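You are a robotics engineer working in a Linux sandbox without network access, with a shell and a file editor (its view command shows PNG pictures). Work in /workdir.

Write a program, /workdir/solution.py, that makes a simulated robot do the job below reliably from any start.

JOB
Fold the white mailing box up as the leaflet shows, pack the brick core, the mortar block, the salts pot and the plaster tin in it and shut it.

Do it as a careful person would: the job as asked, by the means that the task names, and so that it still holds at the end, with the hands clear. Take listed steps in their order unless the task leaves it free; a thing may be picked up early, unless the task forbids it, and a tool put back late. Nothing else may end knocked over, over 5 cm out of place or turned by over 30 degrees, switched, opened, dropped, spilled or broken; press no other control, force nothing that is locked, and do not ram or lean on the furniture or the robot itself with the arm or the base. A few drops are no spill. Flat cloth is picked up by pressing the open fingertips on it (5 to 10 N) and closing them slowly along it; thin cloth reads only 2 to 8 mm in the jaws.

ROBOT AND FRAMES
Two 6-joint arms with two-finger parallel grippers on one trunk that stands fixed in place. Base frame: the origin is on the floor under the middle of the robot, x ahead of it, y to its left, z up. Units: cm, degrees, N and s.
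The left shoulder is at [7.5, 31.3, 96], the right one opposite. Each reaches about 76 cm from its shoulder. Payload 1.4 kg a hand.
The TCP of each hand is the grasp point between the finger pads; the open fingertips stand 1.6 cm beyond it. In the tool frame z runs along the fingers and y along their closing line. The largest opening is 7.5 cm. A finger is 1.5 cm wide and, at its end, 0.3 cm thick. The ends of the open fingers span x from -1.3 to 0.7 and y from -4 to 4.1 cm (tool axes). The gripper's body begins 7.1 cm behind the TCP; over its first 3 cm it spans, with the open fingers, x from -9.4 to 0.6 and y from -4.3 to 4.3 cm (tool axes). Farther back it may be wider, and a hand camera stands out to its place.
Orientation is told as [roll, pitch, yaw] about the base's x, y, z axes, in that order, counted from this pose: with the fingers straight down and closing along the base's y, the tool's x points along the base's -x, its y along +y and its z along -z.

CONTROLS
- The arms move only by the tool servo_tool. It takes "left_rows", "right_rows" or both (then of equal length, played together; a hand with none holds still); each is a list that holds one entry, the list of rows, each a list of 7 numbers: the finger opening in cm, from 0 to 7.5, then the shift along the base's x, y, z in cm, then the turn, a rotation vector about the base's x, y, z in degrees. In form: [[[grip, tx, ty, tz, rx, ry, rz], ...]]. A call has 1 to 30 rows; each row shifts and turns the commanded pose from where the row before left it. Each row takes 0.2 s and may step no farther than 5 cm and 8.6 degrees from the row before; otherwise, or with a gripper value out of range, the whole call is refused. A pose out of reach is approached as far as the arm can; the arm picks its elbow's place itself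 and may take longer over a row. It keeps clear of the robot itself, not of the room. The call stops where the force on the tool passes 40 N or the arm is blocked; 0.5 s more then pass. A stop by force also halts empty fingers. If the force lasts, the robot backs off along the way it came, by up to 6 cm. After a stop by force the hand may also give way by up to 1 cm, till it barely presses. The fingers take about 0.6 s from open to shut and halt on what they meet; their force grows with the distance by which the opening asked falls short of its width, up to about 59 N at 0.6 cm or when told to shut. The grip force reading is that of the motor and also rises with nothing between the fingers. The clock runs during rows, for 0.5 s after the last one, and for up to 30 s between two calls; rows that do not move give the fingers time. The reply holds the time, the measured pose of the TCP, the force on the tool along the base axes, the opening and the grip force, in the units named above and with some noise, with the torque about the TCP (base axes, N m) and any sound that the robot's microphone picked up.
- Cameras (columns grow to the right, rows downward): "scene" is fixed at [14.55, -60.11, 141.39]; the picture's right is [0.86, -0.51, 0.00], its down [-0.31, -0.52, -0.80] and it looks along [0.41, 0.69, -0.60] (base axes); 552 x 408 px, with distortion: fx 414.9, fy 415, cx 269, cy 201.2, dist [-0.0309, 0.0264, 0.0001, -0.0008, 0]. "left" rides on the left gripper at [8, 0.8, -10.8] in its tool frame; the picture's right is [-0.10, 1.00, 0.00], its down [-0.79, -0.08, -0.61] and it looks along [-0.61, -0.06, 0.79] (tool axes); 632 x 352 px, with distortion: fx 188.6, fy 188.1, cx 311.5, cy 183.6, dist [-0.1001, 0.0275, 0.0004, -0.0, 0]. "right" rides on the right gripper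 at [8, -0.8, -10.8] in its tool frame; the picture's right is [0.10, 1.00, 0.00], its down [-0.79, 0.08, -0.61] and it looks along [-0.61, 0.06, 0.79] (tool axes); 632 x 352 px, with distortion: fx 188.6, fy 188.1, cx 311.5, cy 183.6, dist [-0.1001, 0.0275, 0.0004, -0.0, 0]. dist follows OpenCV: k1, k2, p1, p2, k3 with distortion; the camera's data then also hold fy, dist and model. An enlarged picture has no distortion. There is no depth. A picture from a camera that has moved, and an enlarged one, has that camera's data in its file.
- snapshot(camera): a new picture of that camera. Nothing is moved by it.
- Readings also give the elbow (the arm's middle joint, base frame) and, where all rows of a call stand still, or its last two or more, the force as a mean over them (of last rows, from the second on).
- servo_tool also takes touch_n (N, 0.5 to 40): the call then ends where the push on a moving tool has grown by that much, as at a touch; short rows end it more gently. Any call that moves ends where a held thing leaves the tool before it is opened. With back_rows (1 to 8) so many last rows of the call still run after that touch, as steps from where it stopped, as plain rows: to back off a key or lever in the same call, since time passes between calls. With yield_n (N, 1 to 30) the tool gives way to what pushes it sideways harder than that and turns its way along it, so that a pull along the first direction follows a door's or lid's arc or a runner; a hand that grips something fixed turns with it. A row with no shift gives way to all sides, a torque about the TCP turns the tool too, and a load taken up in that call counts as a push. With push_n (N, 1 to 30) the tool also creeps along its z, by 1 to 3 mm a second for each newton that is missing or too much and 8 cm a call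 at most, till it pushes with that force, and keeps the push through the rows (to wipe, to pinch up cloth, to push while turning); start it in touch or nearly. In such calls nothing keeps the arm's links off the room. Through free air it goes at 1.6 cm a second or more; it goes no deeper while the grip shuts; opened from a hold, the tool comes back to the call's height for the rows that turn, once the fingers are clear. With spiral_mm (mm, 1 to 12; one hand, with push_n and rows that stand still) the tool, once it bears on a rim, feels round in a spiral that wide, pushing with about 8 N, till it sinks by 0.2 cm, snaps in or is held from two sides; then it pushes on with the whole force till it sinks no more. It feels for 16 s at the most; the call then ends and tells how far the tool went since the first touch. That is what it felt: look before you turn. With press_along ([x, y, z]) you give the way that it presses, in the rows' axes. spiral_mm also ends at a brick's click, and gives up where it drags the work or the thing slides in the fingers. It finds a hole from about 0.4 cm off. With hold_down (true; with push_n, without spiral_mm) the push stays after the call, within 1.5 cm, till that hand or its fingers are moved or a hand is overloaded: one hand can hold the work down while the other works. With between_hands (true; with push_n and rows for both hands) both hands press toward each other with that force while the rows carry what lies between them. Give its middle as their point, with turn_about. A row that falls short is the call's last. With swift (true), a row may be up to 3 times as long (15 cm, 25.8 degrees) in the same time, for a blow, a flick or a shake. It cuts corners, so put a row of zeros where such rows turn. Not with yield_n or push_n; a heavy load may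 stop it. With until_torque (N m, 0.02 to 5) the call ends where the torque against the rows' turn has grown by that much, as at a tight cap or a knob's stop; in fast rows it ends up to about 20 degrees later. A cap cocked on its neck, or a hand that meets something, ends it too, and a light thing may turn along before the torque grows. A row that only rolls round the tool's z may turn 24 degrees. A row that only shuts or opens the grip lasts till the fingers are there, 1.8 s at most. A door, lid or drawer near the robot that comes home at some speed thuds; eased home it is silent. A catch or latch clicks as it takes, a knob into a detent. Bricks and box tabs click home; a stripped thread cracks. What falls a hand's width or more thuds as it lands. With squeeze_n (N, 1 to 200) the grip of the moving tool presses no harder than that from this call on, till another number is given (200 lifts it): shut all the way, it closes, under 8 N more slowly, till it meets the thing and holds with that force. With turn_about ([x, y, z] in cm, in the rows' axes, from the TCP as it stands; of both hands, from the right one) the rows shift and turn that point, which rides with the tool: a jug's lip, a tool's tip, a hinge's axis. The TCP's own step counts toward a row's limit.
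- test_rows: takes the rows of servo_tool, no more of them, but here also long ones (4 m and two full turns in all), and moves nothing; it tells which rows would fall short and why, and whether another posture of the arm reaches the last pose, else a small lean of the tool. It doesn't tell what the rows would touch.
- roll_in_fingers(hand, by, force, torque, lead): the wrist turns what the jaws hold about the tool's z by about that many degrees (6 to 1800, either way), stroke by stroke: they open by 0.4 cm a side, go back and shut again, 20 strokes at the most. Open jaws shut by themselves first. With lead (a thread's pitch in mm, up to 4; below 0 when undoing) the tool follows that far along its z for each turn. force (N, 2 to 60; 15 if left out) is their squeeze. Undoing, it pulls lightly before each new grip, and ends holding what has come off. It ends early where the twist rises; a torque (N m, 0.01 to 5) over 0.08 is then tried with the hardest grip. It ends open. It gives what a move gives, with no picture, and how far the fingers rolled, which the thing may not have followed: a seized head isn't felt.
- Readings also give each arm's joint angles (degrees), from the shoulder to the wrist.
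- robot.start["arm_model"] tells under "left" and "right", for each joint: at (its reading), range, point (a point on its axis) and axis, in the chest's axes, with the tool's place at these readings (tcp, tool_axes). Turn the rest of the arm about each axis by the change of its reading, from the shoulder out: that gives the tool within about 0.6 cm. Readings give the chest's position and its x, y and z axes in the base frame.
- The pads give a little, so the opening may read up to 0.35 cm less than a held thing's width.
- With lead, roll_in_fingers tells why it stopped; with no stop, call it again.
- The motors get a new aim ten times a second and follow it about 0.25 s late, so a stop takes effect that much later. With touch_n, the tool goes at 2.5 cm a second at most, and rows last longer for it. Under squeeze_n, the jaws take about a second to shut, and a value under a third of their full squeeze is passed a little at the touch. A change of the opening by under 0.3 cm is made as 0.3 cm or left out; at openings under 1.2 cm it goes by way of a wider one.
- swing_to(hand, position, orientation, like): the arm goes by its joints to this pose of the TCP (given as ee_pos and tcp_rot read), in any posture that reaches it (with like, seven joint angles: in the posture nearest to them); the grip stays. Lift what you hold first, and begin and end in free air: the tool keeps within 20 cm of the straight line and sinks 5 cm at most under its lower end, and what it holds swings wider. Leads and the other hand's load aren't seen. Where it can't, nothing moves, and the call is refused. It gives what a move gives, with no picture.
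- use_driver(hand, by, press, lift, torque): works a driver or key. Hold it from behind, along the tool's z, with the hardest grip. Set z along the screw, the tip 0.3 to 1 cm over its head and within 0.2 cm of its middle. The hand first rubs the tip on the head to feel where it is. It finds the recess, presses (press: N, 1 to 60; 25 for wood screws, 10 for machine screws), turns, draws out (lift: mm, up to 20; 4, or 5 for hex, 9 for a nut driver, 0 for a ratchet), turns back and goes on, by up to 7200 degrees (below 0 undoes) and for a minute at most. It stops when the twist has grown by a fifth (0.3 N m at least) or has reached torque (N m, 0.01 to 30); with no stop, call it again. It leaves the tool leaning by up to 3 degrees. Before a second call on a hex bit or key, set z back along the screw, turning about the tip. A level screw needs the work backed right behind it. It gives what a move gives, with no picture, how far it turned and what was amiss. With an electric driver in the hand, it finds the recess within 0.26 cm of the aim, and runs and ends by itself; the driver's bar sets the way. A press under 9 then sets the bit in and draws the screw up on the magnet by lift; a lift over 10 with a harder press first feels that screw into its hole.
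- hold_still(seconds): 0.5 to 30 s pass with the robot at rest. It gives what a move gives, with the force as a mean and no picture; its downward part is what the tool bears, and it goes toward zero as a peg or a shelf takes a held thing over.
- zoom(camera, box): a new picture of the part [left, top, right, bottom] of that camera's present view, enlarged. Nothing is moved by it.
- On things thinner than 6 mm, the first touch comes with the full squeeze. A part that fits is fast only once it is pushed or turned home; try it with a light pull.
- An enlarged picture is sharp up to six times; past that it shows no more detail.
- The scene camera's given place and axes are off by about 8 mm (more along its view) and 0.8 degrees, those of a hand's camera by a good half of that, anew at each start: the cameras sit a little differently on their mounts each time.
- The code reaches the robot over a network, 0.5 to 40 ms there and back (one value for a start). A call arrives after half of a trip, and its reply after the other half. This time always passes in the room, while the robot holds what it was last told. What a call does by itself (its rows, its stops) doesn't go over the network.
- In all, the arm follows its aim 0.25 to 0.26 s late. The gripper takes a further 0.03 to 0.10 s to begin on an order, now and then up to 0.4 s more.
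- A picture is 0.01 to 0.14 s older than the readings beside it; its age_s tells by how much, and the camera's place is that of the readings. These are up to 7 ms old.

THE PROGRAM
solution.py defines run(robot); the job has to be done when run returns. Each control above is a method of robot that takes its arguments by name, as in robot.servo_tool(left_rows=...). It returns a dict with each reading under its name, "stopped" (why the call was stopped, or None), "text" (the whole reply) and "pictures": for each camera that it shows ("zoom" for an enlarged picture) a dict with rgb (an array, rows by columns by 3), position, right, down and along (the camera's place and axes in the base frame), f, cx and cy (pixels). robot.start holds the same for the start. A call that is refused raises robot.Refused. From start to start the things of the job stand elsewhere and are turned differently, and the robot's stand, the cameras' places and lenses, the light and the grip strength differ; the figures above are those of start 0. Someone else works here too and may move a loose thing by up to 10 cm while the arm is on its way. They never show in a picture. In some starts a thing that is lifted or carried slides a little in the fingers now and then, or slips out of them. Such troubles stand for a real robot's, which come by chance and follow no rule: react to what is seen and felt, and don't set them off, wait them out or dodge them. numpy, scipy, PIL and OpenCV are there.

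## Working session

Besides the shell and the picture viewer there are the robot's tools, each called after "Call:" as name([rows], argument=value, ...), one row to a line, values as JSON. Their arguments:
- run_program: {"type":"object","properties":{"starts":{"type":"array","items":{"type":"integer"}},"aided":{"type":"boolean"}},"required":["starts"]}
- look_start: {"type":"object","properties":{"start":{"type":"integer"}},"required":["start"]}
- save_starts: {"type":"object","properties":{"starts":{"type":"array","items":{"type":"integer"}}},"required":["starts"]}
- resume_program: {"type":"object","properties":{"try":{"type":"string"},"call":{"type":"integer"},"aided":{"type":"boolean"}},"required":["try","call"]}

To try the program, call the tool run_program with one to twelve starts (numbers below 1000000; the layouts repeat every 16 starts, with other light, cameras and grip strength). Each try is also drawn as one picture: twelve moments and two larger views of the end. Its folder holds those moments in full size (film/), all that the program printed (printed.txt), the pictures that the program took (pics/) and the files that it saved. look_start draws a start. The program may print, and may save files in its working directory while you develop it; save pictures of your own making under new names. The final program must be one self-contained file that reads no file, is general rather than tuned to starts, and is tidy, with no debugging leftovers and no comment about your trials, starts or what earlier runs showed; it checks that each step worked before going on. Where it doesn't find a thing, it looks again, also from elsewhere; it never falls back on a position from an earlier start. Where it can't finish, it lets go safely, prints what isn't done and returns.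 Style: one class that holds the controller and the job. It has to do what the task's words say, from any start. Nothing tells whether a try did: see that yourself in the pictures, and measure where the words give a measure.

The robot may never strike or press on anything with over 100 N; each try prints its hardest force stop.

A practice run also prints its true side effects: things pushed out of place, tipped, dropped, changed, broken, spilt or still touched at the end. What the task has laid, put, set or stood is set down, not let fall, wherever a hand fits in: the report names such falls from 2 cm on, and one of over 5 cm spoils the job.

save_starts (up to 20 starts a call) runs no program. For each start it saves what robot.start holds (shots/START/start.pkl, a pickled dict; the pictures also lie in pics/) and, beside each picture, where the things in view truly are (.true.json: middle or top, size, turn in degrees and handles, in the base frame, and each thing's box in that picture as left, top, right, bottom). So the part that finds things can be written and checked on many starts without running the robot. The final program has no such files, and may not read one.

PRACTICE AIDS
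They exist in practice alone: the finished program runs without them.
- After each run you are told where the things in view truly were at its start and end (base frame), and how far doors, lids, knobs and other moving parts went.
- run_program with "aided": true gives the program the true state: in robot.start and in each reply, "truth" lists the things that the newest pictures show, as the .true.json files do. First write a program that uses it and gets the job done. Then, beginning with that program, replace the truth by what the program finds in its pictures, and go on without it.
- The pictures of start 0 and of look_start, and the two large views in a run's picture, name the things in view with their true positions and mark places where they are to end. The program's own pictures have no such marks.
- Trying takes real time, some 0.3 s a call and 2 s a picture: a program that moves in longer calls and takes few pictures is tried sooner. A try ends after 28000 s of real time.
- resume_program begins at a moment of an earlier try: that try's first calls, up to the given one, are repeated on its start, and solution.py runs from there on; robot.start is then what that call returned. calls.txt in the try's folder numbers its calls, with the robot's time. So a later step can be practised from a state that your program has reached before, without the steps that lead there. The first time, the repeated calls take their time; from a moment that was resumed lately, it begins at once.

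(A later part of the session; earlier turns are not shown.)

```bash
cd /workdir; sed -n 295,320p src/a_head.py; cat src/c_see.py src/z_dev.py
```

```text
def stated_pose(picture):
    R = axes(picture["right"], picture["down"], picture["along"])
    return np.asarray(picture["position"], float), Rotation.from_matrix(R).as_matrix()


def cast(frames, eye, rays):
    """The panel that each ray meets first (-1 for none) and how far away."""
    met, nearest = np.full(rays.shape[:-1], -1), np.full(rays.shape[:-1], np.inf)
    for k in CARD:
        start, along = (eye - frames[1][k]) @ frames[0][k], rays @ frames[0][k]
        far = -start[2] / (along[..., 2] + 1e-12)
        at = np.clip(np.round((start[:2] + times(far, along[..., :2]) + (20, 24)) * 10), 0, (399, 599)).astype(int)
        hit = (CHART[at[..., 1], at[..., 0]] == k) & (far > 0) & (far < nearest)
        met[hit], nearest[hit] = k, far[hit]
    return met, nearest


def unease(slack):
    """Below 1 while there is room to spare, and rising steeply when there is none."""
    short = np.minimum(slack, 0)
    return np.exp(-np.maximum(slack, 0)) - short + short ** 2 / 2


class Setback(Exception):
    """A step went wrong in a way that a new look and a new try may mend."""

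    # ------------------------------------------------------------ seeing

    def photograph(self, camera):
        if camera == "scene":
            picture = self.robot.snapshot(camera=camera)["pictures"][camera]
        else:
            picture = self.robot.snapshot(camera=camera)["pictures"][camera]
        return self.prepare(camera, picture)

    def prepare(self, camera, picture):
        """A picture with its whiteness and the arms' readings at that time."""
        picture = dict(picture, camera=camera, joints={hand: self.read_joints(hand) for hand in HANDS},
                       gaps={hand: self.reading[hand + "_finger_gap"] for hand in HANDS}, shake=0.3)
        picture["white"] = cv2.GaussianBlur(np.log(picture["rgb"].min(2).astype(np.float32) + 20), (0, 0), 0.8)
        if camera in HANDS:
            (eye, view), (at, axis) = stated_pose(picture), self.camera_mount[camera]
            R = view @ axis.T
            q = arm_joints(camera, eye - R @ at, R)
            picture["joints"][camera] = q - LINK_GIVE * joint_load(camera, q, self.now[camera].force)
            picture["shake"] = 1 + length(self.now[camera].force) / 5
        return picture

    def camera_pose(self, picture, state=None):
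        state = self.state if state is None else state
        camera = picture["camera"]
        if camera == "scene":
            eye, view = stated_pose(picture)
            return eye + state[..., SCENE][..., :3], turn(state[..., SCENE][..., 3:]) @ view
        errors = state[..., ARM[camera]]
        p, R = self.true_pose(camera, picture["joints"][camera], errors)
        at, axis = self.camera_mount[camera]
        return p + apply(R, at + errors[..., 16:19]), R @ turn(errors[..., 19:22]) @ axis

    def behind_arms(self, picture, eye, rays):
        """Which rays pass through or close by an arm."""
        hidden = np.zeros(rays.shape[:-1], bool)
        for hand in HANDS:
            balls = self.balls(self.true_links(hand, picture["joints"][hand]), picture["gaps"][hand]) - eye
            own = hand == picture["camera"]
            shown = (LINK == 3) & ~CAMERA_BALLS & (FROM_TIP < 12) if own else LINK >= 0
            radius = RADIUS[shown] + (0.7 if own else 1.0 + 0.06 * FROM_TIP[shown])
            along = np.maximum(rays @ balls[shown].T, 0)
            hidden |= (dot(balls[shown], balls[shown]) - along ** 2 < radius ** 2).any(-1)
        return hidden

    def silhouette(self, picture, eye, view, frames):
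        """Points of the box's outline that the picture shows, their outward directions, panels and cm a pixel."""
        R = frames[0][EDGE_OWNER]
        points = apply(R, EDGE_POINTS) + frames[1][EDGE_OWNER]
        outward, normal = apply(R, EDGE_OUTWARD), R[:, :, 2]
        away = unit(np.cross(np.cross(outward, normal), points - eye))
        away *= np.sign(dot(away, outward))[:, None]
        points = points + times(HALF * np.tanh(5 * dot(away, normal)), normal)
        pixels = project(picture, eye, view, points)
        size = 0.05 / (length(project(picture, eye, view, points + 0.05 * away) - pixels) + 1e-9)
        height, width = picture["white"].shape
        keep = (pixels > 4).all(1) & (pixels < (width - 5, height - 5)).all(1) & (size < 1)
        points, away, owner, size = points[keep], away[keep], EDGE_OWNER[keep], size[keep]
        keep = ~self.behind_arms(picture, eye, unit(points - eye))
        for offset, on_card in ((2 * size + 0.2, False), (-1.5 * size - 0.15, True)):
            keep &= (cast(frames, eye, unit(points + times(offset, away) - eye))[0] >= 0) == on_card
        return points[keep], away[keep], owner[keep], size[keep]

    def edge_rows(self, picture, state, jolt, spread, shrink):
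        """Find the outline near where the state puts it: offsets, their slopes in the state, reach, panels."""
        steps = np.vstack([state, state + 1e-3 * np.eye(len(state))[:BOX.start]])
        eyes, views = self.camera_pose(picture, steps)
        spins = np.vstack([np.radians(rotvec(views[1:] @ views[0].T)) / 1e-3, np.zeros((3, 3)), np.radians(np.eye(3))])
        shifts = np.vstack([(eyes[1:] - eyes[0]) / 1e-3, np.eye(3), np.zeros((3, 3))])
        eye, view = eyes[0] + jolt[:3], turn(jolt[3:]) @ views[0]
        frames = box_frames(state[BOX])
        points, away, owner, size = self.silhouette(picture, eye, view, frames)
        by_camera = -(away @ shifts.T + np.cross(points - eye, away) @ spins.T)
        hinges = apply(frames[0], np.array([[*p.hinge, 0] for p in PANELS.values()])) + frames[1]
        folds = apply(frames[0], np.cross([[*p.outward, 0] for p in PANELS.values()], UP))
        whole = turn(UP, state[BOX][5])
        by_pose = np.radians(np.cross(points - state[BOX][:3], away) @ whole)
        by_crease = np.radians(dot(np.cross(folds, points[:, None] - hinges), away[:, None])) * MOVES[owner]
        slopes = np.hstack([by_camera[:, :-6], away, by_pose, by_crease, by_camera[:, -6:]])
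        doubt = np.sqrt(dot(slopes[:, :-6] @ spread, slopes[:, :-6])) / size
        reach = np.maximum(np.minimum(2.5 * doubt, 36) * shrink, 3)
        marks = np.linspace(-1, 1, 49) * reach[:, None]
        lines = points[:, None] + times(marks * size[:, None], away[:, None])
        half = times(np.maximum(0.7, reach / 20) * size, away)[:, None]
        drop = np.nan_to_num(sample(picture["white"], project(picture, eye, view, lines - half))
                             - sample(picture["white"], project(picture, eye, view, lines + half)))
        drop[self.behind_arms(picture, eye, unit(lines[:, ::4] - eye)).repeat(4, 1)[:, :49]] = 0
        best = (drop * np.exp(-0.5 * np.linspace(-1, 1, 49) ** 2)).argmax(1)
        rows = np.arange(len(best))
        found = (drop[rows, best] > 0.08) & (best > 0) & (best < 48)
        return marks[rows, best] * size, slopes, reach, size, found, owner

    def fit(self, pictures):
        """Refine the whole state on the card's outline. Gives, by panel, how much was in view and how much matched."""
        count = len(self.state)
        size_all = count + 6 * len(pictures)
        prior = np.zeros((size_all, size_all))
        prior[:count, :count] = np.linalg.inv(self.spread)
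        jolts = np.concatenate([p["shake"] * np.array([0.07] * 3 + [0.15] * 3) for p in pictures])
        prior[count:, count:] = np.diag(jolts ** -2.0)
        change = np.zeros(size_all)
        for shrink in (1, 1, 0.7, 0.5, 0.35, 0.25, 0.15, 0.1, 0, 0):
            parts = []
            for i, picture in enumerate(pictures):
                own = slice(count + 6 * i, count + 6 * i + 6)
                offset, slopes, *rest = self.edge_rows(picture, self.state + change[:count], change[own],
                                                       self.spread, shrink)
                wide = np.zeros((len(offset), size_all))
                wide[:, :count], wide[:, own] = slopes[:, :count], slopes[:, count:]
                parts.append((offset, wide, *rest))
            offset, slopes, reach, size, found, owner = (np.concatenate(part) for part in zip(*parts))
            noise = np.hypot(reach * size / 5, 0.05)
            step = np.zeros(size_all)
            for _ in range(5):
                weight = found / (1 + ((offset - slopes @ step) / noise) ** 2) / (2.5 * noise) ** 2
                known = prior + slopes.T @ (slopes * weight[:, None])
                step = np.linalg.solve(known, slopes.T @ (weight * offset) - prior @ change)
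            change += step
        matched = found & (np.abs(offset - slopes @ step) < 1.2 * size + 0.1)
        tally = np.array([np.bincount(owner, weights, len(NAMES)) for weights in (None, matched)], float)
        return self.state + change[:count], np.linalg.inv(known)[:count, :count], tally

    def doubt(self, shift=0.0, heading=0.0, **creases):
        """Admit that the box may have slid, turned or folded."""
        for index, amount in [(0, shift), (1, shift), (5, heading)] + [(CREASE[n], a) for n, a in creases.items()]:
            self.spread[BOX.start + index, BOX.start + index] += amount ** 2

    def expect(self, index, value, doubt):
        """Set one value of the box's state anew, given by its index or its crease's name."""
        i = BOX.start + CREASE.get(index, index)
        self.state[i] = value
        self.spread[i, :] = self.spread[:, i] = 0
        self.spread[i, i] = doubt ** 2



# ================= development harness =================
import os, pickle, time, traceback, sys
from PIL import Image
np.set_printoptions(precision=2, suppress=True, linewidth=220)
import types
_m = types.ModuleType('solmod'); sys.modules['solmod'] = _m; _m.Way = Way; Way.__module__ = 'solmod'
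def LOG(*a):
    if 'runs' in os.getcwd():
        with open('log.txt', 'a') as f: print(*a, file=f)
    else: print(*a)
def START(): return int(os.getcwd().split('start')[-1].split('_')[0]) if 'runs' in os.getcwd() else int(os.environ.get('START', 0))
def VAR(): return START() // 16
PART = {'front wall': 'front', 'wall top': 'top', 'inner wall': 'inner', 'back wall': 'back', 'lid': 'lid', 'lid flap': 'flap'}
for _w, _t in (('right', '+'), ('left', '-')):
    PART.update({_w + ' side': 'side' + _t, _w + ' front ear': 'front ear' + _t, _w + ' back ear': 'back ear' + _t, _w + ' lid wing': 'wing' + _t})
SHORT = {n: n.replace('front ear', 'fe').replace('back ear', 'be').replace('side', 's').replace('wing', 'w').replace('tilt', 't') for n in NAMES}
class Proxy:
    def __init__(s, r, calls=0):
        s.r = r; s.start = r.start; s.Refused = r.Refused; s.calls = calls; s.moves = 0; s.truth = {}; s.fresh = set(); s.absorb(r.start)
    def absorb(s, rep):
        T = rep.get('truth') or []
        if isinstance(T, dict): T = T['things']
        T = {t['name'].replace('white mailing box ', ''): t for t in T}
        s.age = {**s.__dict__.get('age', {}), **{k: s.moves for k in T}}
        s.truth.update(T); s.fresh = set(T)
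    def __getattr__(s, n):
        def f(**k):
            s.calls += 1; s.moves += n not in ('snapshot', 'zoom'); rep = getattr(s.r, n)(**k); s.absorb(rep)
            for l in rep.get('text', '').split('\n'):
                if any(w in l.lower() for w in ('sound', 'heard', 'click', 'thud', 'out of reach', 'left the')): LOG('   ##', l[-160:])
            if rep.get('stopped'): LOG('   ## stopped', rep['stopped'])
            return rep
        return f
    def angles(s): return {PART[k]: t['now'] for k, t in s.truth.items() if k in PART and s.age.get(k) == s.moves}
    def text(s, full=False):
        b = s.truth.get('white mailing box')
        if not b: return ''
        now = {SHORT[PART[k]]: round(t['now']) for k, t in sorted(s.truth.items()) if k in PART}; now['at'] = '%.1f,%.1f,%.0f/%s' % (*b['centre'][:2], b['yaw'], b['tilt'])
        old = s.__dict__.setdefault('shown', {k: 0 for k in SHORT.values()})
        new = {k: v for k, v in now.items() if full and v or (v != old.get(k) if k == 'at' else abs(v - old.get(k, 0)) > 1)}; old.update(new)
        return ' '.join(f'{k}={v}' for k, v in new.items())
class Dev(BoxPacker):
    cheat = True
    def note(s, *a):
        if a[0] == 'plan' and a[2] < 3 and not CONFIG.get('verbose'): a = a[:3]
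        def f(x):
            if isinstance(x, dict): return '{' + ' '.join(f'{k}:{f(v)}' for k, v in x.items()) + '}'
            return f'{x:.1f}' if isinstance(x, float) else str(x)
        LOG(' ', *map(f, a))
    def follow(s, paths, **k):
        super().follow(paths, **k)
        for h in paths:
            s.last = h
            if s.quiet: continue
            if s.now[h].step >= 2 and not s.now[h].force.any() and length(s.miss(h)) < 0.7:
                t = s.robot.text()
                if t: LOG(f" c{s.robot.calls} {h[0]} |", t)
                continue
            LOG(f" c{s.robot.calls} {h[0]} z{(lambda p, R: p[2] + TIP * R[2, 2] - TABLE)(*s.true_pose(h)):.1f}", *np.round(turn(UP, -s.box[5]) @ s.miss(h), 1), 'F', *np.round(turn(UP, -s.box[5]) @ s.felt(h), 1), *(['g', s.reading[h + '_finger_gap']] if s.now[h].gap else []), '|', s.robot.text())
    def send(s, aims, **k):
        try: return super().send(aims, **k)
        finally: s.record()
    def record(s):
        box = s.box.copy()
        for k, t in s.robot.truth.items():
            if k in PART: box[CREASE[PART[k]]] = t['now']
        rec = dict(call=s.robot.calls, box=box, truth=dict(s.robot.truth), hands={})
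        for h in HANDS:
            q = s.read_joints(h); F = s.felt(h)
            rec['hands'][h] = (*s.true_pose(h, q - LINK_GIVE * joint_load(h, q, F)), s.reading[h + '_finger_gap'], F, s.now[h].p, s.now[h].R, s.now[h].gap)
        if 'runs' in os.getcwd():
            with open('rec.pkl', 'ab') as f: pickle.dump(rec, f)
    def dwell(s, t):
        super().dwell(t)
        if t or s.quiet: LOG(f' c{s.robot.calls} held', *np.round(s.miss(s.last), 1), s.robot.text())
    quiet = False
    def bend(s, *a, **k):
        s.quiet = not CONFIG.get('verbose')
        try: super().bend(*a, **k)
        finally: s.quiet = False
        LOG(f' c{s.robot.calls} rest', s.robot.text())
    def find_card(s):
        if not s.cheat: return super().find_card()
        s.robot.snapshot(camera='scene'); b = s.robot.truth['white mailing box']
        s.expect(0, b['centre'][0], 1); s.expect(1, b['centre'][1], 1); s.expect(5, b['yaw'], 2); s.leaflet = b['centre'][0] + 20
        s.look(('scene',))
    def fit(s, pictures):
        r = super().fit(pictures)
        if CONFIG.get('dump') and len(pictures) > 1:
            pickle.dump((pictures, s.state, s.spread, s.camera_mount, r, dict(s.robot.truth), s.robot.angles()), open(f'fit{s.robot.calls:03d}.pkl', 'wb'))
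        return r
    def look(s, *a, **k):
        t = super().look(*a, **k); T = s.robot.angles()
        bad = {n: v for n, v in T.items() if abs(v - s.box[CREASE[n]]) > 3}
        if bad: LOG(f" c{s.robot.calls} look {int(t[1].sum())}/{int(t[0].sum())}", *np.round(s.box[[0, 1, 5]], 1), s.robot.text(), '| OFF' if bad else '', ' '.join(f'{SHORT[n]}={s.box[CREASE[n]]:.0f}({v:.0f})' for n, v in bad.items()))
        if s.cheat:
            for n, v in bad.items(): s.expect(n, v, 1)
            for n, t_ in s.robot.truth.items():
                if n in SIZES and (s.robot.age.get(n) == s.robot.moves or n not in s.things): s.things[n] = np.array(t_['centre'])
                if n == 'mortar block': s.__dict__.setdefault('facing', {})[n] = t_['yaw']
        return t
def run(robot):
    first = 0; job = None
    src = CONFIG.get('resume', {}); src = src.get(START()) if isinstance(src, dict) else src
    if src and robot.start.get('clock', 0) > 0.01:
        calls, D, first = pickle.load(open(f'/workdir/runs/{src}.pkl', 'rb'))
        job = Dev.__new__(Dev); job.__dict__.update(D); job.robot = Proxy(robot, calls); job.robot.truth = {**job.old_truth, **job.robot.truth}
    else: job = Dev(Proxy(robot))
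    job.cheat = CONFIG.get('cheat', True)
    steps = job.steps()
    for i in range(first, min(len(steps), CONFIG.get('until', 99))):
        LOG(f'== {i} {getattr(steps[i], "__name__", "")} call {job.robot.calls}'); t = time.time()
        try: steps[i]()
        except Exception: LOG(traceback.format_exc()[-300:]); break
        job.old_truth = job.robot.truth
        pickle.dump((job.robot.calls, {k: v for k, v in job.__dict__.items() if k != 'robot'}, i + 1), open(f'state{i + 1}.pkl', 'wb'))
    LOG(f'== end call {job.robot.calls}', job.robot.text(True))
def hold(s, t):
    while t > 0: s.reading = s.robot.hold_still(seconds=min(t, 30)); t -= 30
def sync(s):
    s.robot.snapshot(camera='scene')
    for n, v in s.robot.angles().items(): s.expect(n, v, 1)
def mv(s): s.things = {}; s.move_box(41, 3, 8); s.things = {}
def sh(s): s.things = {}; s.shut()
_steps = Dev.steps
def _st(s):
    L = _steps(s)
    for i, n in sorted(CONFIG.get('swap', {}).items()): L += [None] * (i - len(L)); L[i:i + 1] = [lambda n=n: globals()[n](s)]
    return L
Dev.steps = _st
```

```bash
cd /workdir; sed -n 1,290p src/d_job.py
```

```text
    def look(self, cameras=("scene",) + HANDS):
        self.state, self.spread, tally = self.fit([self.photograph(camera) for camera in cameras])
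        return tally

    # ------------------------------------------------------------ families of hand paths

    def on_card(self, name, u, v, box=None):
        R, origin = box_frames(self.box if box is None else box)
        return origin[NAMES.index(name)] + apply(R[NAMES.index(name)], vec(u, v, HALF))

    def hinge(self, name, box=None):
        """A crease's middle, its direction, and the panel's outward and inner directions at any angle."""
        box = (self.box if box is None else box).copy()
        box[CREASE[name]] = 0
        R, origin = (part[NAMES.index(name)] for part in box_frames(box))
        out, up = R @ (*PANELS[name].outward, 0), R[:, 2]
        return (origin + R @ (*PANELS[name].hinge, 0), np.cross(up, out),
                lambda a: times(cos(a), out) + times(sin(a), up),
                lambda a: times(cos(a), up) - times(sin(a), out))

    def pressing(self, name, us, vs, force, gap=0.0):
        """Press a panel down on the table."""
        def build(a):
            R = turn(UP, a["heading"]) @ DOWN @ turn(Y, a["lean"]) @ turn(X, a["tip"])
            p = self.on_card(name, a["u"], a["v"]) - TIP * R[..., 2]
            p = p + times(0.65 * np.abs(R[..., 2, 0]) + 0.3 * np.abs(R[..., 2, 1]), UP)
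            back = unit(2 * UP - R[..., 2])
            ways = [Way(p + 7.5 * back, R, gap), Way(p + 0.8 * back, R, gap, step=2, touch=(name,)),
                    Way(p, R, gap, -force * UP, step=0.6, touch=(name,))]
            return ways, (a["lean"] / 70) ** 2 + (a["tip"] / 50) ** 2

        return build, dict(u=us, v=vs, heading=(-180, 180), lean=(-45, 28), tip=(0, 0) if gap else (-30, 30))

    def prying(self, name, spans, places, angle, press, lift, follow=0.6, undercut=6):
        """Lift a panel off the table by the friction of one fingertip against its edge.

        The spans lead from the crease to that edge; the creases between them give a little.
        """
        def build(a):
            middle, along, out, inner = self.hinge(name)

            def way(t, beyond=0.0, rise=0.0, lifting=0.0, pressing=0.0, **more):
                slopes = t + min(0.6 * t, 12) * np.arange(len(spans))
                last = slopes[-1]
                aim = 90 - undercut + follow * last
                facing = axes(np.cross(inner(aim), -out(aim)), inner(aim), -out(aim)) @ turn(Y, a["slant"])
                p = middle + times(a["place"], along) + spans @ out(slopes) + beyond * out(last)
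                p = p + times(0.65 * np.abs(sin(a["slant"])) - HALF + 0.03 + rise, inner(last))
                chord = atan(spans @ sin(slopes), spans @ cos(slopes))
                return Way(p - apply(facing, (0, -2, TIP)), facing @ turn(UP, 180 * (a["flip"] > 0)), 4,
                           lifting * inner(chord) - pressing * out(chord), **more)

            ways = [way(0, 0.6, 5), way(0, 0.6, 0.7, step=2), way(0, 0.6, 0, -5, step=0.3),
                    way(0, 0.6, 0, -5, 0.7 * press), way(0, 0, 0, -3, press, step=0.25)]
            ways += [way(t, 0, 0, min(t / 15, 1) * lift, np.interp(t, (20, 45), (1, 0.8)) * press, step=0.8,
                         box=self.folded(**{name: t}), touch=NAMES) for t in np.linspace(0, angle, 7)[1:]]
            ways += [ways[-1]._replace(p=ways[-1].p + 1.0 * out(angle), force=NONE)]
            ways += [ways[-1]._replace(p=ways[-1].p + 2 * out(angle) + 3 * UP, step=2)]
            return ways, (a["slant"] / 60) ** 2 + ((a["place"] - np.mean(places)) / 12) ** 2

        return build, dict(place=places, slant=(-35, 35), flip=(-1, 1))

    def pushing(self, name, radius, places, angle, moment, deep=2.0, last_depth=2.0):
        """Fold a raised panel on: the shut fingers lift its edge and then slide down behind it."""
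        def build(a):
            middle, along, out, inner = self.hinge(name)
            first = self.box[CREASE[name]]
            twist = turn(Y, a["slant"]) @ turn(UP, a["spin"])
            flat, narrow = np.abs(cos(a["spin"])), np.abs(sin(a["spin"]))
            ways = []
            plain = min(angle, 135)
            for t in [*np.linspace(first, plain, 3 + int((plain - first) / 10)), *np.arange(angle, plain, -4)[::-1]]:
                aim = 90 - a["lean"] + a["follow"] * (t - first) / (angle - first)
                R = axes(np.cross(inner(aim), -out(aim)), inner(aim), -out(aim)) @ twist
                steep = aim + 10 * flat - t
                lowest = 0.65 * np.abs(R[..., 2, 0]) + 0.3 * np.abs(R[..., 2, 1])
                depth = np.interp(steep, (-5, 25), (last_depth, np.clip(radius * sin(min(first, 60)) - 0.5, 0.6, deep)))
                depth = np.minimum(depth, radius * sin(min(t, 60)) - 0.1 - lowest)
                touching = np.maximum(aim, t)
                proud = 0.65 * np.abs(dot(R[..., 0], inner(touching))) + 0.3 * np.abs(dot(R[..., 1], inner(touching)))
                tip = middle + times(a["place"], along) + radius * out(t) - times(depth, out(touching))
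                tip = tip - times(HALF + proud + 0.12 * depth * flat * (steep > 5), inner(touching))
                bite = np.tan(np.radians(np.clip(steep - 25, 0, 60)))
                lever = radius - depth * (steep < 0)
                force = times(moment * np.interp(t, (45, 90, 135, 150), (1, 0.72, 0.72, 2.4)) / lever,
                              inner(t) - times(bite + np.interp(t, (110, 135, 152), (0, 0.55, 0.35)), out(t)))
                riding = {n: -3 * max(t - 136, 0) for n in NAMES if "ear" in n and PANELS[n].parent == name and t > 135}
                ways.append(Way(tip - TIP * R[..., 2], R, 0, force, step=0.7, box=self.folded(**{name: t}, **riding),
                                touch=(name,), loose=times(steep < -20, out(t))))
            clear = ways[0]._replace(p=ways[0].p + 1.0 * out(0), force=NONE, step=2)
            ways = [clear._replace(p=clear.p + 5 * UP, touch=()), clear, ways[0]._replace(force=NONE)] + ways
            sprung = max(0.55 * angle, first)
            back = min(ways[3:], key=lambda way: abs(way.box[CREASE[name]] - sprung))
            ways.append(back._replace(p=back.p - 0.7 * inner(sprung) + 0.7 * UP, force=NONE, step=1))
            ways.append(ways[-1]._replace(p=ways[-1].p + 5 * UP, step=2.5))
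            heel = dot(apply(R, (-0.7, 0, -0.7)), inner(angle))
            return ways, ((a["slant"] / 70) ** 2 + ((a["lean"] - 25) / 45) ** 2 + ((aim - 100) / 70) ** 2
                          + ((a["place"] - np.mean(places)) / 15) ** 2 + (angle > 120) * unease(-8 * (heel + 0.35)))

        return build, dict(place=places, slant=(-45, 45), spin=(-10, 190), lean=(-10, 35), follow=(-20, 50))

    def gripping(self, name, us, vs, headings, boxes, force=NONE, wide=4.0, spare=()):
        """Pinch a panel and take it through these states of the box. The heading is the fingers' on the flat card."""
        k = NAMES.index(name)
        frames = [[part[k] for part in box_frames(box)] for box in boxes]

        def build(a):
            z = vec(cos(a["heading"]), sin(a["heading"]), 0)
            y = times(np.sign(a["flip"] + 1e-9), UP)
            grasp, at = axes(np.cross(y, z), y, z), vec(a["u"], a["v"], 0) - TIP * z

            def way(i, gap, back=0.0, **more):
                R, origin = frames[i]
                return Way(origin + apply(R, at - back * z), R @ grasp, gap, box=boxes[i], touch=(name,) + spare, **more)

            ways = [way(0, wide, 6.5), way(0, wide, step=1.5), way(0, 0, step=1)]
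            ways += [way(i, 0, force=force, step=1.5) for i in range(1, len(boxes))]
            ways += [way(-1, 2.5, step=1), way(-1, 2.5, 6.5, step=2)]
            return ways, ((a["heading"] - np.mean(headings)) / 70) ** 2 + ((a["u"] - np.mean(us)) / 10) ** 2

        return build, dict(u=us, v=vs, heading=headings, flip=(-1, 1))

    def carrying(self, name, spot):
        """Take a sample from the table and set it down on this spot of the box's floor."""
        wide = min(SIZES[name][0] + 1.4, OPEN)

        def build(a):
            heading = a["heading"]
            if name in self.facing:
                heading = self.facing[name] + 90 * np.round((heading - self.facing[name]) / 90)
            R = turn(UP, heading) @ DOWN @ turn(Y, a["lean"])
            turned = turn(UP, a["turn"]) @ R
            take = np.append(self.things[name][:2], TABLE + 2.0) + 0 * R[..., 2]
            put = self.on_card("base", spot[0] + a["u"], spot[1] + a["v"]) + 2.0 * UP
            ways = [Way(take + 4 * UP - 3 * R[..., 2], R, OPEN), Way(take, R, OPEN, step=1.5, touch=(name,)),
                    Way(take, R, 0, touch=(name,)), Way(take + 3 * UP, R, 0, step=1.5, touch=(name,)),
                    Way(put + 8 * UP, turned, 0), Way(put + 1 * UP, turned, wide, step=1.5),
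                    Way(put, turned, wide, -3 * UP, step=0.5), Way(put + 8 * UP, turned, wide, step=2)]
            room = [length((put - place)[..., :2]) - 5.2 for other, place in self.things.items() if other != name]
            return ways, ((a["lean"] / 50) ** 2 + (a["turn"] / 300) ** 2 + (a["u"] ** 2 + a["v"] ** 2) / 4
                          + sum(unease(3 * gap) for gap in room))

        return build, dict(heading=(-180, 180), lean=(-50, 35), turn=(-150, 150), u=(-0.6, 0.6), v=(-0.4, 0.8))

    def seating(self):
        """Pinch the double wall and rock inwards, which shears the inner wall down into its slots."""
        def build(a):
            middle, along, out, inner = self.hinge("front")
            tip = middle + times(a["place"], along) + 3.7 * out(90) + 0.3 * inner(90)

            def way(aim, gap, rise=0.0, **more):
                R = axes(np.cross(inner(aim), -out(aim)), inner(aim), -out(aim)) @ turn(Y, a["slant"])
                return Way(tip + rise * UP - TIP * R[..., 2], R @ turn(UP, 180 * (a["flip"] > 0)), gap,
                           touch=("front", "top", "inner"), **more)

            ways = [way(90, 3.5, 6), way(90, 1.6, step=1), way(90, 0, step=0.5)]
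            ways += [way(aim, 0, force=-10 * UP, step=0.5) for aim in (90, 105, 120)]
            return ways + [way(110, 3.5, step=1), way(110, 3.5, 6)], (a["slant"] / 30) ** 2 + (a["place"] / 6) ** 2

        return build, dict(place=(-4, 4), slant=(-25, 25), flip=(-1, 1))

    def poking(self, name, angle):
        """Swing an ear in with the shut fingers, low down, so that its wall is hardly pushed."""
        def build(a):
            middle, along, out, inner = self.hinge(name)
            first = self.box[CREASE[name]]
            along = along * np.sign(along[2])
            finger = BALLS[FROM_TIP < 4.3, 1:4] - (0, 0, TIP)
            ways, dislike = [], (a["about x"] ** 2 + a["about y"] ** 2) / 60 ** 2
            for t in np.linspace(first, angle, 10):
                heading = a["heading"] + a["follow"] * (t - first) * np.cross(out(0), inner(0))[2]
                R = turn(vec(a["about x"], a["about y"], 0)) @ turn(UP, heading) @ DOWN
                facing = unit(inner(t) * (1, 1, 0))
                proud = dot(apply(R[..., None, :, :], finger), facing) + RADIUS[FROM_TIP < 4.3]
                dislike = dislike + np.maximum(proud.max(-1) - 1.1, 0) / 4
                proud = proud[..., finger[:, 2] > -1.2].max(-1)
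                p = middle - 1.3 * along + 4.4 * out(t) - times(proud + HALF, facing)
                ways.append(Way(p - TIP * R[..., 2], R, 0, np.interp(t, (30, 90), (1.7, 1.1)) * facing, step=0.9,
                                box=self.folded(**{name: t}), touch=(name,)))
            clear = ways[0]._replace(p=ways[0].p - (1.4 + 4 * length(along[:2])) * unit(inner(first) * (1, 1, 0)),
                                     force=NONE, step=2, touch=())
            ways = [clear._replace(p=clear.p + 5.5 * UP), clear] + ways
            back = min(ways[2:], key=lambda way: abs(way.box[CREASE[name]] - 0.6 * angle))
            ways.append(back._replace(p=back.p - 1.2 * inner(0.6 * angle), force=NONE, step=1))
            ways.append(ways[-1]._replace(p=ways[-1].p + 5.5 * UP, step=2.5))
            return ways, dislike

        return build, {"about x": (-35, 35), "about y": (-35, 35), "heading": (-180, 180), "follow": (0, 0.8)}

    def rolling(self):
        """Tip the inner wall over with one finger and squeeze it home against the other."""
        def build(a):
            middle, along, out, inner = self.hinge("front")
            first, bent = self.angle("front"), self.angle("top") + self.angle("inner")
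            stages = [(first, bent, 0.5), (first / 2 + 43, bent + 2, 1)]
            stages += [stage for stage in ((92, 8, 2), (94, 25, 3.3), (94, 45, 3.5), (93, 65, 3.5), (91, 80, 4), (86, 88, 4),
                                           (86, 100, 4.5), (87, 112, 5.5), (88, 122, 7), (89, 132, 8), (90, 145, 8), (90, 160, 6),
                                           (90, 180, 4)) if stage[1] > bent + 4]
            ways = []
            for front, t, force in stages:
                top = min(0.8 * t, 85)
                aim = 90 - np.interp(t, (0, 90, 120, 160), (1, 0.7, 0.6, 0)) * a["lean"]
                facing = axes(np.cross(inner(aim), -out(aim)), inner(aim), -out(aim)) @ turn(Y, a["slant"])
                crest = middle + times(a["place"], along) + 5.48 * out(front) + 0.63 * out(front + top)
                tip = crest + 3.8 * out(front + t) - (HALF + 0.3 * max(cos(t), 0)) * inner(front + t)
                gap = OPEN if t < 115 else 0.9 + 3.8 * sin(t) + np.interp(t, (120, 160), (1.0, 0))
                tip = tip + times(0.65 * np.abs(sin(a["slant"])) * sin(t), UP)
                ways.append(Way(tip - apply(facing, (0, gap / 2, TIP)), facing @ turn(UP, 180 * (a["flip"] > 0)), gap,
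                                force * inner(min(front + t + 10 * (t > 85), 195)), step=0.6,
                                box=self.folded(front=front, top=top, inner=t - top), touch=("front", "top", "inner")))
            clear = ways[0]._replace(p=ways[0].p + 2.5 * out(0), force=NONE, step=2)
            ways = [clear._replace(p=clear.p + 4 * UP, touch=()), clear] + ways
            ways.append(ways[-1]._replace(gap=0))
            ways.append(ways[-1]._replace(gap=3.0, force=NONE))
            ways.append(ways[-1]._replace(p=ways[-1].p + 7 * UP, step=2))
            return ways, (a["slant"] / 50) ** 2 + ((a["lean"] - 25) / 40) ** 2 + (a["place"] / 10) ** 2

        return build, dict(place=(-5, 5), slant=(-35, 35), flip=(-1, 1), lean=(10, 35))

    def stopping(self):
        """Stand the shut fingers before the front wall, leaning away from it, so that the box can't slide."""
        def build(a):
            middle, along, out, inner = self.hinge("front")
            aim = a["aim"]
            R = axes(np.cross(inner(aim), -out(aim)), inner(aim), -out(aim)) @ turn(Y, a["slant"]) @ turn(UP, a["spin"])
            proud = np.abs(out(0) @ R) @ (0.65, 0.3, 0)
            p = middle + times(a["place"], along) + 2 * UP + times(HALF + proud, out(0)) - TIP * R[..., 2]
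            ways = [Way(p + 2 * out(0) + 6 * UP, R), Way(p + 1.5 * out(0), R, step=2),
                    Way(p, R, step=0.4, box=self.folded(back=90, lid=65), touch=("front", "inner", "top"))]
            return ways, (a["place"] / 3) ** 2 + (a["slant"] / 60) ** 2

        return build, dict(place=(-3, 3), aim=(30, 65), slant=(-45, 45), spin=(-180, 180))

    def closing(self, deep=5.0):
        """Sweep the lid over with the shut fingers, straddle its corner to tuck the flap in, and press it home."""
        def build(a):
            along, out, inner = self.hinge("back")[1:]
            first, flap = self.angle("back"), self.angle("flap")
            start = min(deep, (19.8 * sin(first) - 1) / 0.85)
            stages = [(t, flap, np.interp(t, (first, first + 25, 100), (start, start - 0.8, deep)),
                       np.interp(t, (first, 70), (1, 0)) * (25 - a["lean"]) + 65, 0)
                      for t in (*np.linspace(first, 90, 7), 100, 112, 124, 136, 146)]
            stages += [(t, folded, deep, t - 90 + dip, gap) for t, folded, dip, gap in (
                (150, flap, -7, 0), (150, flap, -7, OPEN), (150, flap, 15, OPEN), (150, flap, 26, OPEN),
                (151, 80, 27, 6.4), (151, 98, 28, 5.4), (152, 118, 29, 4.4), (159, 118, 29, 4.4), (166, 118, 28, 4.4),
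                (168, 100, 17, 5.4), (172, 96, 0, 6), (177, 92, -10, 6), (182, 90, -12, 6))]
            ways = []
            for t, folded, depth, aim, gap in stages:
                box = self.folded(back=min(t, 90), lid=max(t - 90, 0), flap=folded)
                facing = axes(np.cross(inner(aim), -out(aim)), inner(aim), -out(aim)) @ turn(Y, a["slant"])
                touching = np.maximum(t, aim + 11)
                tip = self.on_card("lid", a["place"], 27.46, box) - HALF * inner(t) - times(depth, out(touching))
                proud = 0.65 * np.abs(sin(a["slant"])) * sin(touching - aim) + 0.3 * (gap == 0) * np.abs(cos(touching - aim))
                tip = tip - times(HALF + proud, inner(touching))
                ways.append(Way(tip + apply(facing, (0, gap / 2, -TIP)), facing @ turn(UP, 180 * (a["flip"] > 0)), gap,
                                np.interp(t, (90, 100, 168, 182), (1.2, 1.5, 2.5, 8)) * inner(t), step=1, box=box,
                                touch=("lid", "flap", "top", "inner", "front")))
            clear = ways[0]._replace(p=ways[0].p + 1.5 * out(0), force=NONE, step=2)
            ways = [clear._replace(p=clear.p - 7 * clear.R[..., 2]), clear, ways[0]._replace(force=NONE)] + ways
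            ways.append(ways[-1]._replace(p=ways[-1].p + 2 * UP, force=NONE, step=0.25))
            ways.append(ways[-1]._replace(p=ways[-1].p + 9 * UP, step=2))
            return ways, (a["slant"] / 30) ** 2 + ((a["lean"] - 45) / 30) ** 2 + (a["place"] / 5) ** 2

        return build, dict(place=(-4, 4), slant=(-25, 25), flip=(-1, 1), lean=(35, 55))

    # ------------------------------------------------------------ carrying them out

    def park(self, hand):
        self.let_go(hand)
        self.travel(hand, Way(MOUNT[hand] * (1, 1.3, 1) + (22, 0, 4), DOWN, self.now[hand].gap))

    def let_go(self, hand):
        if self.holding[hand]:
            self.follow({hand: self.holding[hand]})
            self.holding[hand] = False

    def approach(self, hand, ways):
        """Go to the first of these ways, with the other hand clear of all of them."""
        other = OTHER[hand]
        if not self.holding[other] and self.crowding(self.judge(hand, ways, 1)[1], self.present_balls(other)).max() > 0.5:
            self.park(other)
        self.travel(hand, ways[0])

    def team_up(self, works, hold=None, keep=False):
        """Pick the best hand and work, have the other hand hold the box, and go to the work's start."""
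        works = works if isinstance(works, list) else [works]
        for hand in () if keep else HANDS:
            self.let_go(hand)
        options = [self.choose({hand: work, **({OTHER[hand]: hold} if hold else {})}) + (hand, work[0])
                   for work in works for hand in HANDS if not self.holding[hand]]
```

```bash
cd /workdir; sed -n 290,570p src/d_job.py; cat plan.py sec.py
```

```text
                   for work in works for hand in HANDS if not self.holding[hand]]
        cost, settings, hand, build = min(options, key=lambda option: option[0])
        self.note("plan", hand, cost, settings)
        if cost > 12:
            raise Setback("the hands can't get there")
        if hold:
            holder = OTHER[hand]
            self.approach(holder, hold[0](settings[holder])[0])
            self.look((holder,))
            ways = hold[0](settings[holder])[0]
            self.follow({holder: ways[1:]})
            self.holding[holder] = [ways[1]._replace(step=0.2), ways[0]]
            self.doubt(0.2, 0.5)
        self.approach(hand, build(settings[hand])[0])
        self.look()
        return hand, build(settings[hand])[0]

    def play(self, hand, ways, *stops, dwell=0):
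        """Follow the ways, which begin with a hover and a place close by the work."""
        self.follow({hand: ways[1:2]})
        self.settle(hand)
        for a, b in zip((2,) + stops, stops + (-2,)):
            self.follow({hand: ways[a:b]})
        self.dwell(dwell)
        self.follow({hand: ways[-2:]})

    def dwell(self, seconds):
        """A crease that is held for a while springs back less."""
        if seconds:
            self.reading = self.robot.hold_still(seconds=seconds)

    def bend(self, hand, ways, dwell=0):
        self.touch_on(hand, ways)
        self.push_on({hand: ways[3:-2]})
        self.dwell(dwell)
        self.follow({hand: ways[-2:]})

    def touch_on(self, hand, ways):
        self.follow({hand: ways[1:2]})
        self.settle(hand)
        self.follow({hand: ways[2:3]})

    def push_on(self, paths):
        """Play the ways one by one, pushing harder where the fingertips fall behind."""
        extra = {hand: NONE for hand in paths}
        stages = [dict(zip(paths, ways)) for ways in zip(*paths.values())]
        for stage in stages:
            for _ in range(3):
                self.follow({hand: [self.bearable(hand, way._replace(force=way.force + extra[hand]))]
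                             for hand, way in stage.items()})
                worst = 0
                for hand, way in stage.items():
                    short, more = (v - way.loose * dot(v, way.loose) for v in (-self.miss(hand), extra[hand]))
                    more = 0.85 * more + np.clip(short, -1.5, 1.5) * (1.0, 1.0, 3.0)
                    extra[hand] = more * min(1, 1 / (length(more / (5, 5, 14)) + 1e-9))
                    worst = max(worst, length(short * (1, 1, 1.5)))
                if worst < (0.45 if stage is stages[-1] else 0.8):
                    break
            if worst > 3:
                break

    def check(self, **angles):
        for name, angle in angles.items():
            self.expect(name, angle, 8)
        self.doubt(0.5, 2)
        self.look()

    def note(self, *a):
        pass

    # ------------------------------------------------------------ the job

    def calibrate(self):
        """Look at the flat card with each hand from varied postures."""
        for hand in HANDS:
            seen = []

            def build(a):
                R = turn(vec(a["about x"], a["about y"], 0)) @ turn(UP, a["heading"]) @ DOWN
                p = vec(self.box[0] + a["x"], self.box[1] + a["y"] * np.sign(MOUNT[hand][1]), TABLE + a["z"])
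                at, axis = self.camera_mount[hand]
                facing = dot(apply(R, axis[:, 2]), unit(self.on_card("base", 0, 4) - p - apply(R, at)))
                wrist = arm_joints(hand, p, R)[..., 3:] / (25, 25, 60)
                alike = sum(np.exp(-dot(wrist - old, wrist - old) / 2) for old in seen)
                return [Way(p, R, 0.0)], alike + 3 * (1 - facing)

            ranges = {"x": (-12, 6), "y": (-5, 16), "z": (8, 16), "about x": (-35, 35), "about y": (-35, 35),
                      "heading": (-180, 180)}
            ways = []
            for _ in range(6):
                ways += build(self.choose({hand: (build, ranges)}, count=120)[1][hand])[0]
                seen.append(arm_joints(hand, *ways[-1][:2])[3:] / (25, 25, 60))
            for i in np.argsort([wrist[2] for wrist in seen]):
                self.approach(hand, [ways[i]])
                self.look((hand,))
            self.park(hand)

    def survey(self):
        for hand in HANDS:
            self.park(hand)
        self.find_card()
        self.calibrate()
        self.look(("scene",))

    @property
    def far(self):
        return "+" if cos(self.box[5]) > 0 else "-"

    @property
    def near(self):
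        return "-" if self.far == "+" else "+"

    def angle(self, name):
        return self.box[CREASE[name]]

    def raise_side(self, tag):
        side, s = "side" + tag, int(tag + "1")
        for _ in range(4):
            if self.angle(side) < 13:
                hand, ways = self.team_up(self.prying(side, [5.47], (-4, 4), 50, 8.7, 4),
                                          self.pressing("base", sorted((-1 * s, -5.5 * s)), (-3.5, 3.5), 26, 6))
                self.play(hand, ways, 4, 5, dwell=8)
                self.check(**{side: 22})
            elif self.angle(side) < 70:
                hand, ways = self.team_up(self.pushing(side, 5.47, (-5, 5), 151, 18, 2.0, 0.9), keep=True)
                self.bend(hand, ways, dwell=12)
                self.check(**{side: 89, 'front ear' + tag: -22, 'back ear' + tag: -22})

    def fold_ear(self, name):
        for _ in range(3):
            if self.angle(name) < 75:
                hand, ways = self.team_up(self.poking(name, 152), self.pressing("base", (-6, 6), (-6, 6), 15, 6))
                self.bend(hand, ways, dwell=12)
                self.check(**{name: 88})

    def right_side(self, tag):
        side, s = "side" + tag, int(tag + "1")
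        hand, ways = self.team_up(self.pushing(side, 5.47, (-5, 5), 95, 18), self.pressing("base", (-6, 6), (-5, 5), 15, 6))
        self.play(hand, ways)
        self.check(**{side: 88})

    def pry_front(self):
        for _ in range(3):
            if self.angle("front") < 7:
                hand, ways = self.team_up(self.prying("front", [5.48, 0.63, 5.32], (-2, 2), 33, 6, 2.5, 0.7), self.pressing("base", (-2, 2), (-2, 3), 22, 6))
                self.play(hand, ways, 4, 5, 9, dwell=8)
                self.check(front=13, top=0, inner=0)

    def raise_front(self):
        hand, ways = self.team_up(self.pushing("front", 11.43, (-2, 2), 100, 26, 4.5, 4.5), self.pressing("base", (-2, 2), (0, 4), 19, 6))
        self.bend(hand, ways, dwell=10)
        self.check(front=50)

    def roll_front(self):
        hand, ways = self.team_up(self.rolling(), self.pressing("base", (-3, 3), (2, 5), 19, 6))
        self.bend(hand, ways)
        self.check(front=90, top=90, inner=90)

    def seat_front(self):
        self.play(*self.team_up(self.seating()))
        self.check(front=90, top=90, inner=90)

    def tipped(self, angle, back):
        """The box tipped up about its back crease."""
        box = self.folded(back=back)
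        box[3] -= angle
        box[:3] += self.hinge("back")[0] - self.hinge("back", box)[0]
        return box

    def raise_back(self, angle=75):
        boxes = [self.tipped(t, t) for t in np.linspace(0, angle, 9)]
        boxes += [self.tipped(t, max(t, 0.55 * angle)) for t in np.linspace(angle, 0, 5)[1:]]
        build, ranges = self.gripping("front", (-4, 4), (-10.2, -10.2), (55, 125), boxes, -2 * UP, spare=("top", "inner"))
        hand, ways = self.team_up((build, ranges))
        self.follow({hand: ways[1:2]})
        self.settle(hand)
        for i in range(2, 11, 2):
            self.follow({hand: ways[i:min(i + 2, 11)]})
        self.dwell(10)
        self.follow({hand: ways[11:-2]})
        self.follow({hand: ways[-2:]})
        self.check(back=0.45 * angle)

    def twist(self, hand, ways, peak, dwell):
        self.follow({hand: ways[1:2]})
        self.settle(hand)
        for i in range(2, peak + 1):
            self.follow({hand: ways[i:i + 1]})
        self.dwell(dwell)
        self.follow({hand: ways[peak + 1:-2]})
        self.follow({hand: ways[-2:]})

    def winging(self, tag, back, angle=152):
        name, s = "wing" + tag, int(tag + "1")
        first = max(self.angle(name), 25)
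        boxes = [self.folded(**{name: first})]
        boxes += [self.folded(back=back, lid=0, flap=min(0, 120 - t), **{name: t})
                  for t in [*np.linspace(first, angle, 6), 120, 92]]
        boxes += [self.folded(back=35, lid=0, **{name: 92})]
        return self.gripping(name, sorted((13.1 * s, 13.6 * s)), (23.4, 23.9), (-125 - 15 * s, -55 - 15 * s), boxes,
                             wide=6.5, spare=("flap", "lid"))

    def fold_wing(self, tag):
        works = [self.winging(tag, back) for back in (35, 55)]
        self.twist(*self.team_up(works, self.pressing("base", (-6, 6), (-4.5, -1), 15, 6)), 8, 12)
        self.check(**{"wing" + tag: 90, "back": 32})

    def clamping(self):
        """Hold the tray by its double wall."""
        build, ranges = self.gripping("front", (-6, 6), (-10.2, -10.2), (55, 125), [self.box] * 2, -8 * UP, spare=("top", "inner"))

        def hold(a):
            ways, dislike = build(a)
            return ways[:4], dislike

        return hold, ranges

    def flapping(self, back, angle=105):
        shares = np.linspace(0, 1, 7)
        backs, flaps = (np.interp(shares, (0, 1), (self.angle(n), last)) for n, last in (("back", back), ("flap", angle)))
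        boxes = [self.folded(back=b, flap=t) for b, t in [*zip(backs, flaps), (back, 80), (40, 64), (30, 62)]]
        return self.gripping("flap", (-6, 6), (30, 30.4), (-145, -35), boxes)

    def fold_flap(self):
        works = [self.flapping(back) for back in (20, 32)]
        self.twist(*self.team_up(works, self.clamping()), 8, 10)
        self.check(flap=62, back=25)

    def move_box(self, x, y, heading):
        goal = self.box.copy()
        goal[[0, 1, 5]] = x, y, heading
        boxes = [self.box + t * (goal - self.box) for t in np.linspace(0, 1, 4)]
        hand, ways = self.team_up(self.gripping("front", (-4, 4), (-10.2, -10.2), (55, 125), boxes, spare=("top", "inner")))
        self.play(hand, ways, 3)
        self.box[:] = goal
        self.doubt(1, 3)
        self.look()

    def pack(self, name):
        taken = [place[:2] for place in self.things.values()]
        free = [spot for spot in SPOTS if min(length(self.on_card("base", *spot)[:2] - taken)) > 3]
        hand, ways = self.team_up([self.carrying(name, spot) for spot in free])
        self.follow({hand: ways[1:2]})
        self.settle(hand, 0.25)
        self.follow({hand: ways[2:3]}, squeeze_n=15)
        self.carried[hand] = 2.8
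        place = self.things.pop(name)
        self.follow({hand: ways[3:4]})
        self.travel(hand, ways[4])
        self.follow({hand: [way._replace(gap=0) for way in ways[5:7]]})
        self.carried[hand] = 0.0
        self.follow({hand: [ways[6]._replace(force=NONE, step=1)]}, squeeze_n=200)
        self.follow({hand: ways[7:]})
        self.things[name] = ways[6].p - 0.5 * UP
        self.look()

    def shut(self):
        hand, ways = self.team_up(self.closing(), self.stopping())
        self.bend(hand, ways, dwell=12)
        self.check(lid=88, back=89, flap=86)

    def steps(self):
        return [self.survey, lambda: self.raise_side(self.near), lambda: self.raise_side(self.far),
                lambda: self.fold_ear("front ear+"), lambda: self.fold_ear("front ear-"),
                lambda: self.fold_ear("back ear+"), lambda: self.fold_ear("back ear-"),
                lambda: self.right_side("+"), lambda: self.right_side("-"),
                self.pry_front, self.raise_front, self.roll_front, self.seat_front,
                self.raise_back, lambda: self.move_box(49, -11, 17), lambda: self.fold_wing(self.far), lambda: self.fold_wing(self.near), lambda: self.move_box(45, -3, -3), self.fold_flap, lambda: self.move_box(41, 3, 5),
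                *[lambda n=n: self.pack(n) for n in SIZES], self.shut]


def run(robot):
    job = BoxPacker(robot)
    for step in job.steps():
        step()
# offline: load a saved state and evaluate an expression with the planner
import sys,os,pickle,numpy as np,importlib.util,time
sp=importlib.util.spec_from_file_location('sol','/workdir/solution.py'); S=importlib.util.module_from_spec(sp); sys.modules['sol']=S; sp.loader.exec_module(S)
from sol import *
def load(src):
    c,D,f=pickle.load(open(f'/workdir/runs/{src}.pkl','rb')); s=S.Dev.__new__(S.Dev); s.__dict__.update(D); return s
def show(s,roles,count=250):
    t=time.time(); c,st=s.choose(roles,count)
    print('%.1f'%c,{h:{k:round(float(v),1) for k,v in st[h].items()} for h in st},'%.0fs'%(time.time()-t)); return st
def detail(s,h,work,st):
    ways=work[0](st[h])[0]
    for w in ways:
        q,aim=s.joints_for(h,w.p,w.R,w.force); print('  ',np.round(q).astype(int),'%.1f'%s.judge(h,[w],1)[0][0])
"""sec.py run view(u|v|z) a0 a1 b0 b1 calls... : wireframe sections from rec.pkl -> /tmp/sec.png"""
import sys,pickle,numpy as np,cv2
import main as M
run,view=sys.argv[1:3]; a0,a1,b0,b1=map(float,sys.argv[3:7]); calls=[]
for c in sys.argv[7:]:
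    if '-' in c: x,y,*st=map(int,c.split('-')); calls+=list(range(x,y+1,*st))
    else: calls.append(int(c))
recs={}
with open(f'runs/{run}/rec.pkl','rb') as f:
    try:
        while 1: r=pickle.load(f); recs[r['call']]=r
    except EOFError: pass
calls=[c for c in calls if c in recs]
cols=min(len(calls),4 if len(calls)!=6 else 3); S=min(1200/cols/(a1-a0),30)
def finger(gap,j):
    prof=[(1.6,-.65,.3),(0,-2.1,.5),(-2,-3.9,1),(-4,-6.2,1.8),(-6,-9.6,2.5)]
    rings=[np.array([(.65,j*gap/2,z),(h,j*gap/2,z),(h,j*(gap/2+t),z),(.65,j*(gap/2+t),z)]) for z,h,t in prof]
    return [np.vstack([r,r[:1]]) for r in rings[:1]+rings[-1:]]+[np.array([r[i] for r in rings]) for i in range(4)]
tiles=[]
for c in calls:
    r=recs[c]; box=r['box']; R0=M.turn(M.UP,box[5]); o=box[:3]
    im=np.full((int((b1-b0)*S),int((a1-a0)*S),3),255,np.uint8)
    def px(P):
        L=(np.asarray(P)-o)@R0; A,B={'u':(L[...,1],L[...,2]),'v':(L[...,0],L[...,2]),'z':(L[...,1],L[...,0])}[view]
        return np.int32(np.stack([(A-a0)*S,(b1-B)*S],-1)*16)
    for g in range(-40,40):
        col=(205,)*3 if g%5==0 else (238,)*3
        cv2.line(im,(int((g-a0)*S),0),(int((g-a0)*S),2000),col); cv2.line(im,(0,int((b1-g)*S)),(2000,int((b1-g)*S)),col)
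    F=M.box_frames(box)
    for k in M.CARD:
        n=M.NAMES[k]; P=np.array([(*p,0) for p in M.PANELS[n].outline])@F[0][k].T+F[1][k]
        col=(0,150,0) if 'ear' in n else (190,120,0) if 'wing' in n else (150,150,150) if 'side' in n else (0,0,0)
        cv2.polylines(im,[px(P)],True,col,1,cv2.LINE_AA,4)
    for h,(p,R,gap,Fo,wp,wR,wg) in r['hands'].items():
        for j in(1,-1):
            for L in finger(gap,j): cv2.polylines(im,[px(L@R.T+p)],False,(0,0,220) if h=='right' else (220,0,0),1,cv2.LINE_AA,4)
            cv2.circle(im,tuple(map(int,px(wp+wR@(0,j*wg/2,1.6)))),40,(200,0,200),-1,cv2.LINE_AA,4)
        t=p+1.6*R[:,2]; cv2.line(im,tuple(map(int,px(t))),tuple(map(int,px(t+Fo*.25))),(0,160,255),2,cv2.LINE_AA,4)
    cv2.putText(im,str(c),(3,14),0,.5,(0,0,0)); im[:,-1]=0; im[-1]=0
    tiles.append(im)
while len(tiles)%cols: tiles.append(tiles[0]*0+255)
cv2.imwrite('/tmp/sec.png',np.vstack([np.hstack(tiles[i:i+cols]) for i in range(0,len(tiles),cols)]))
```

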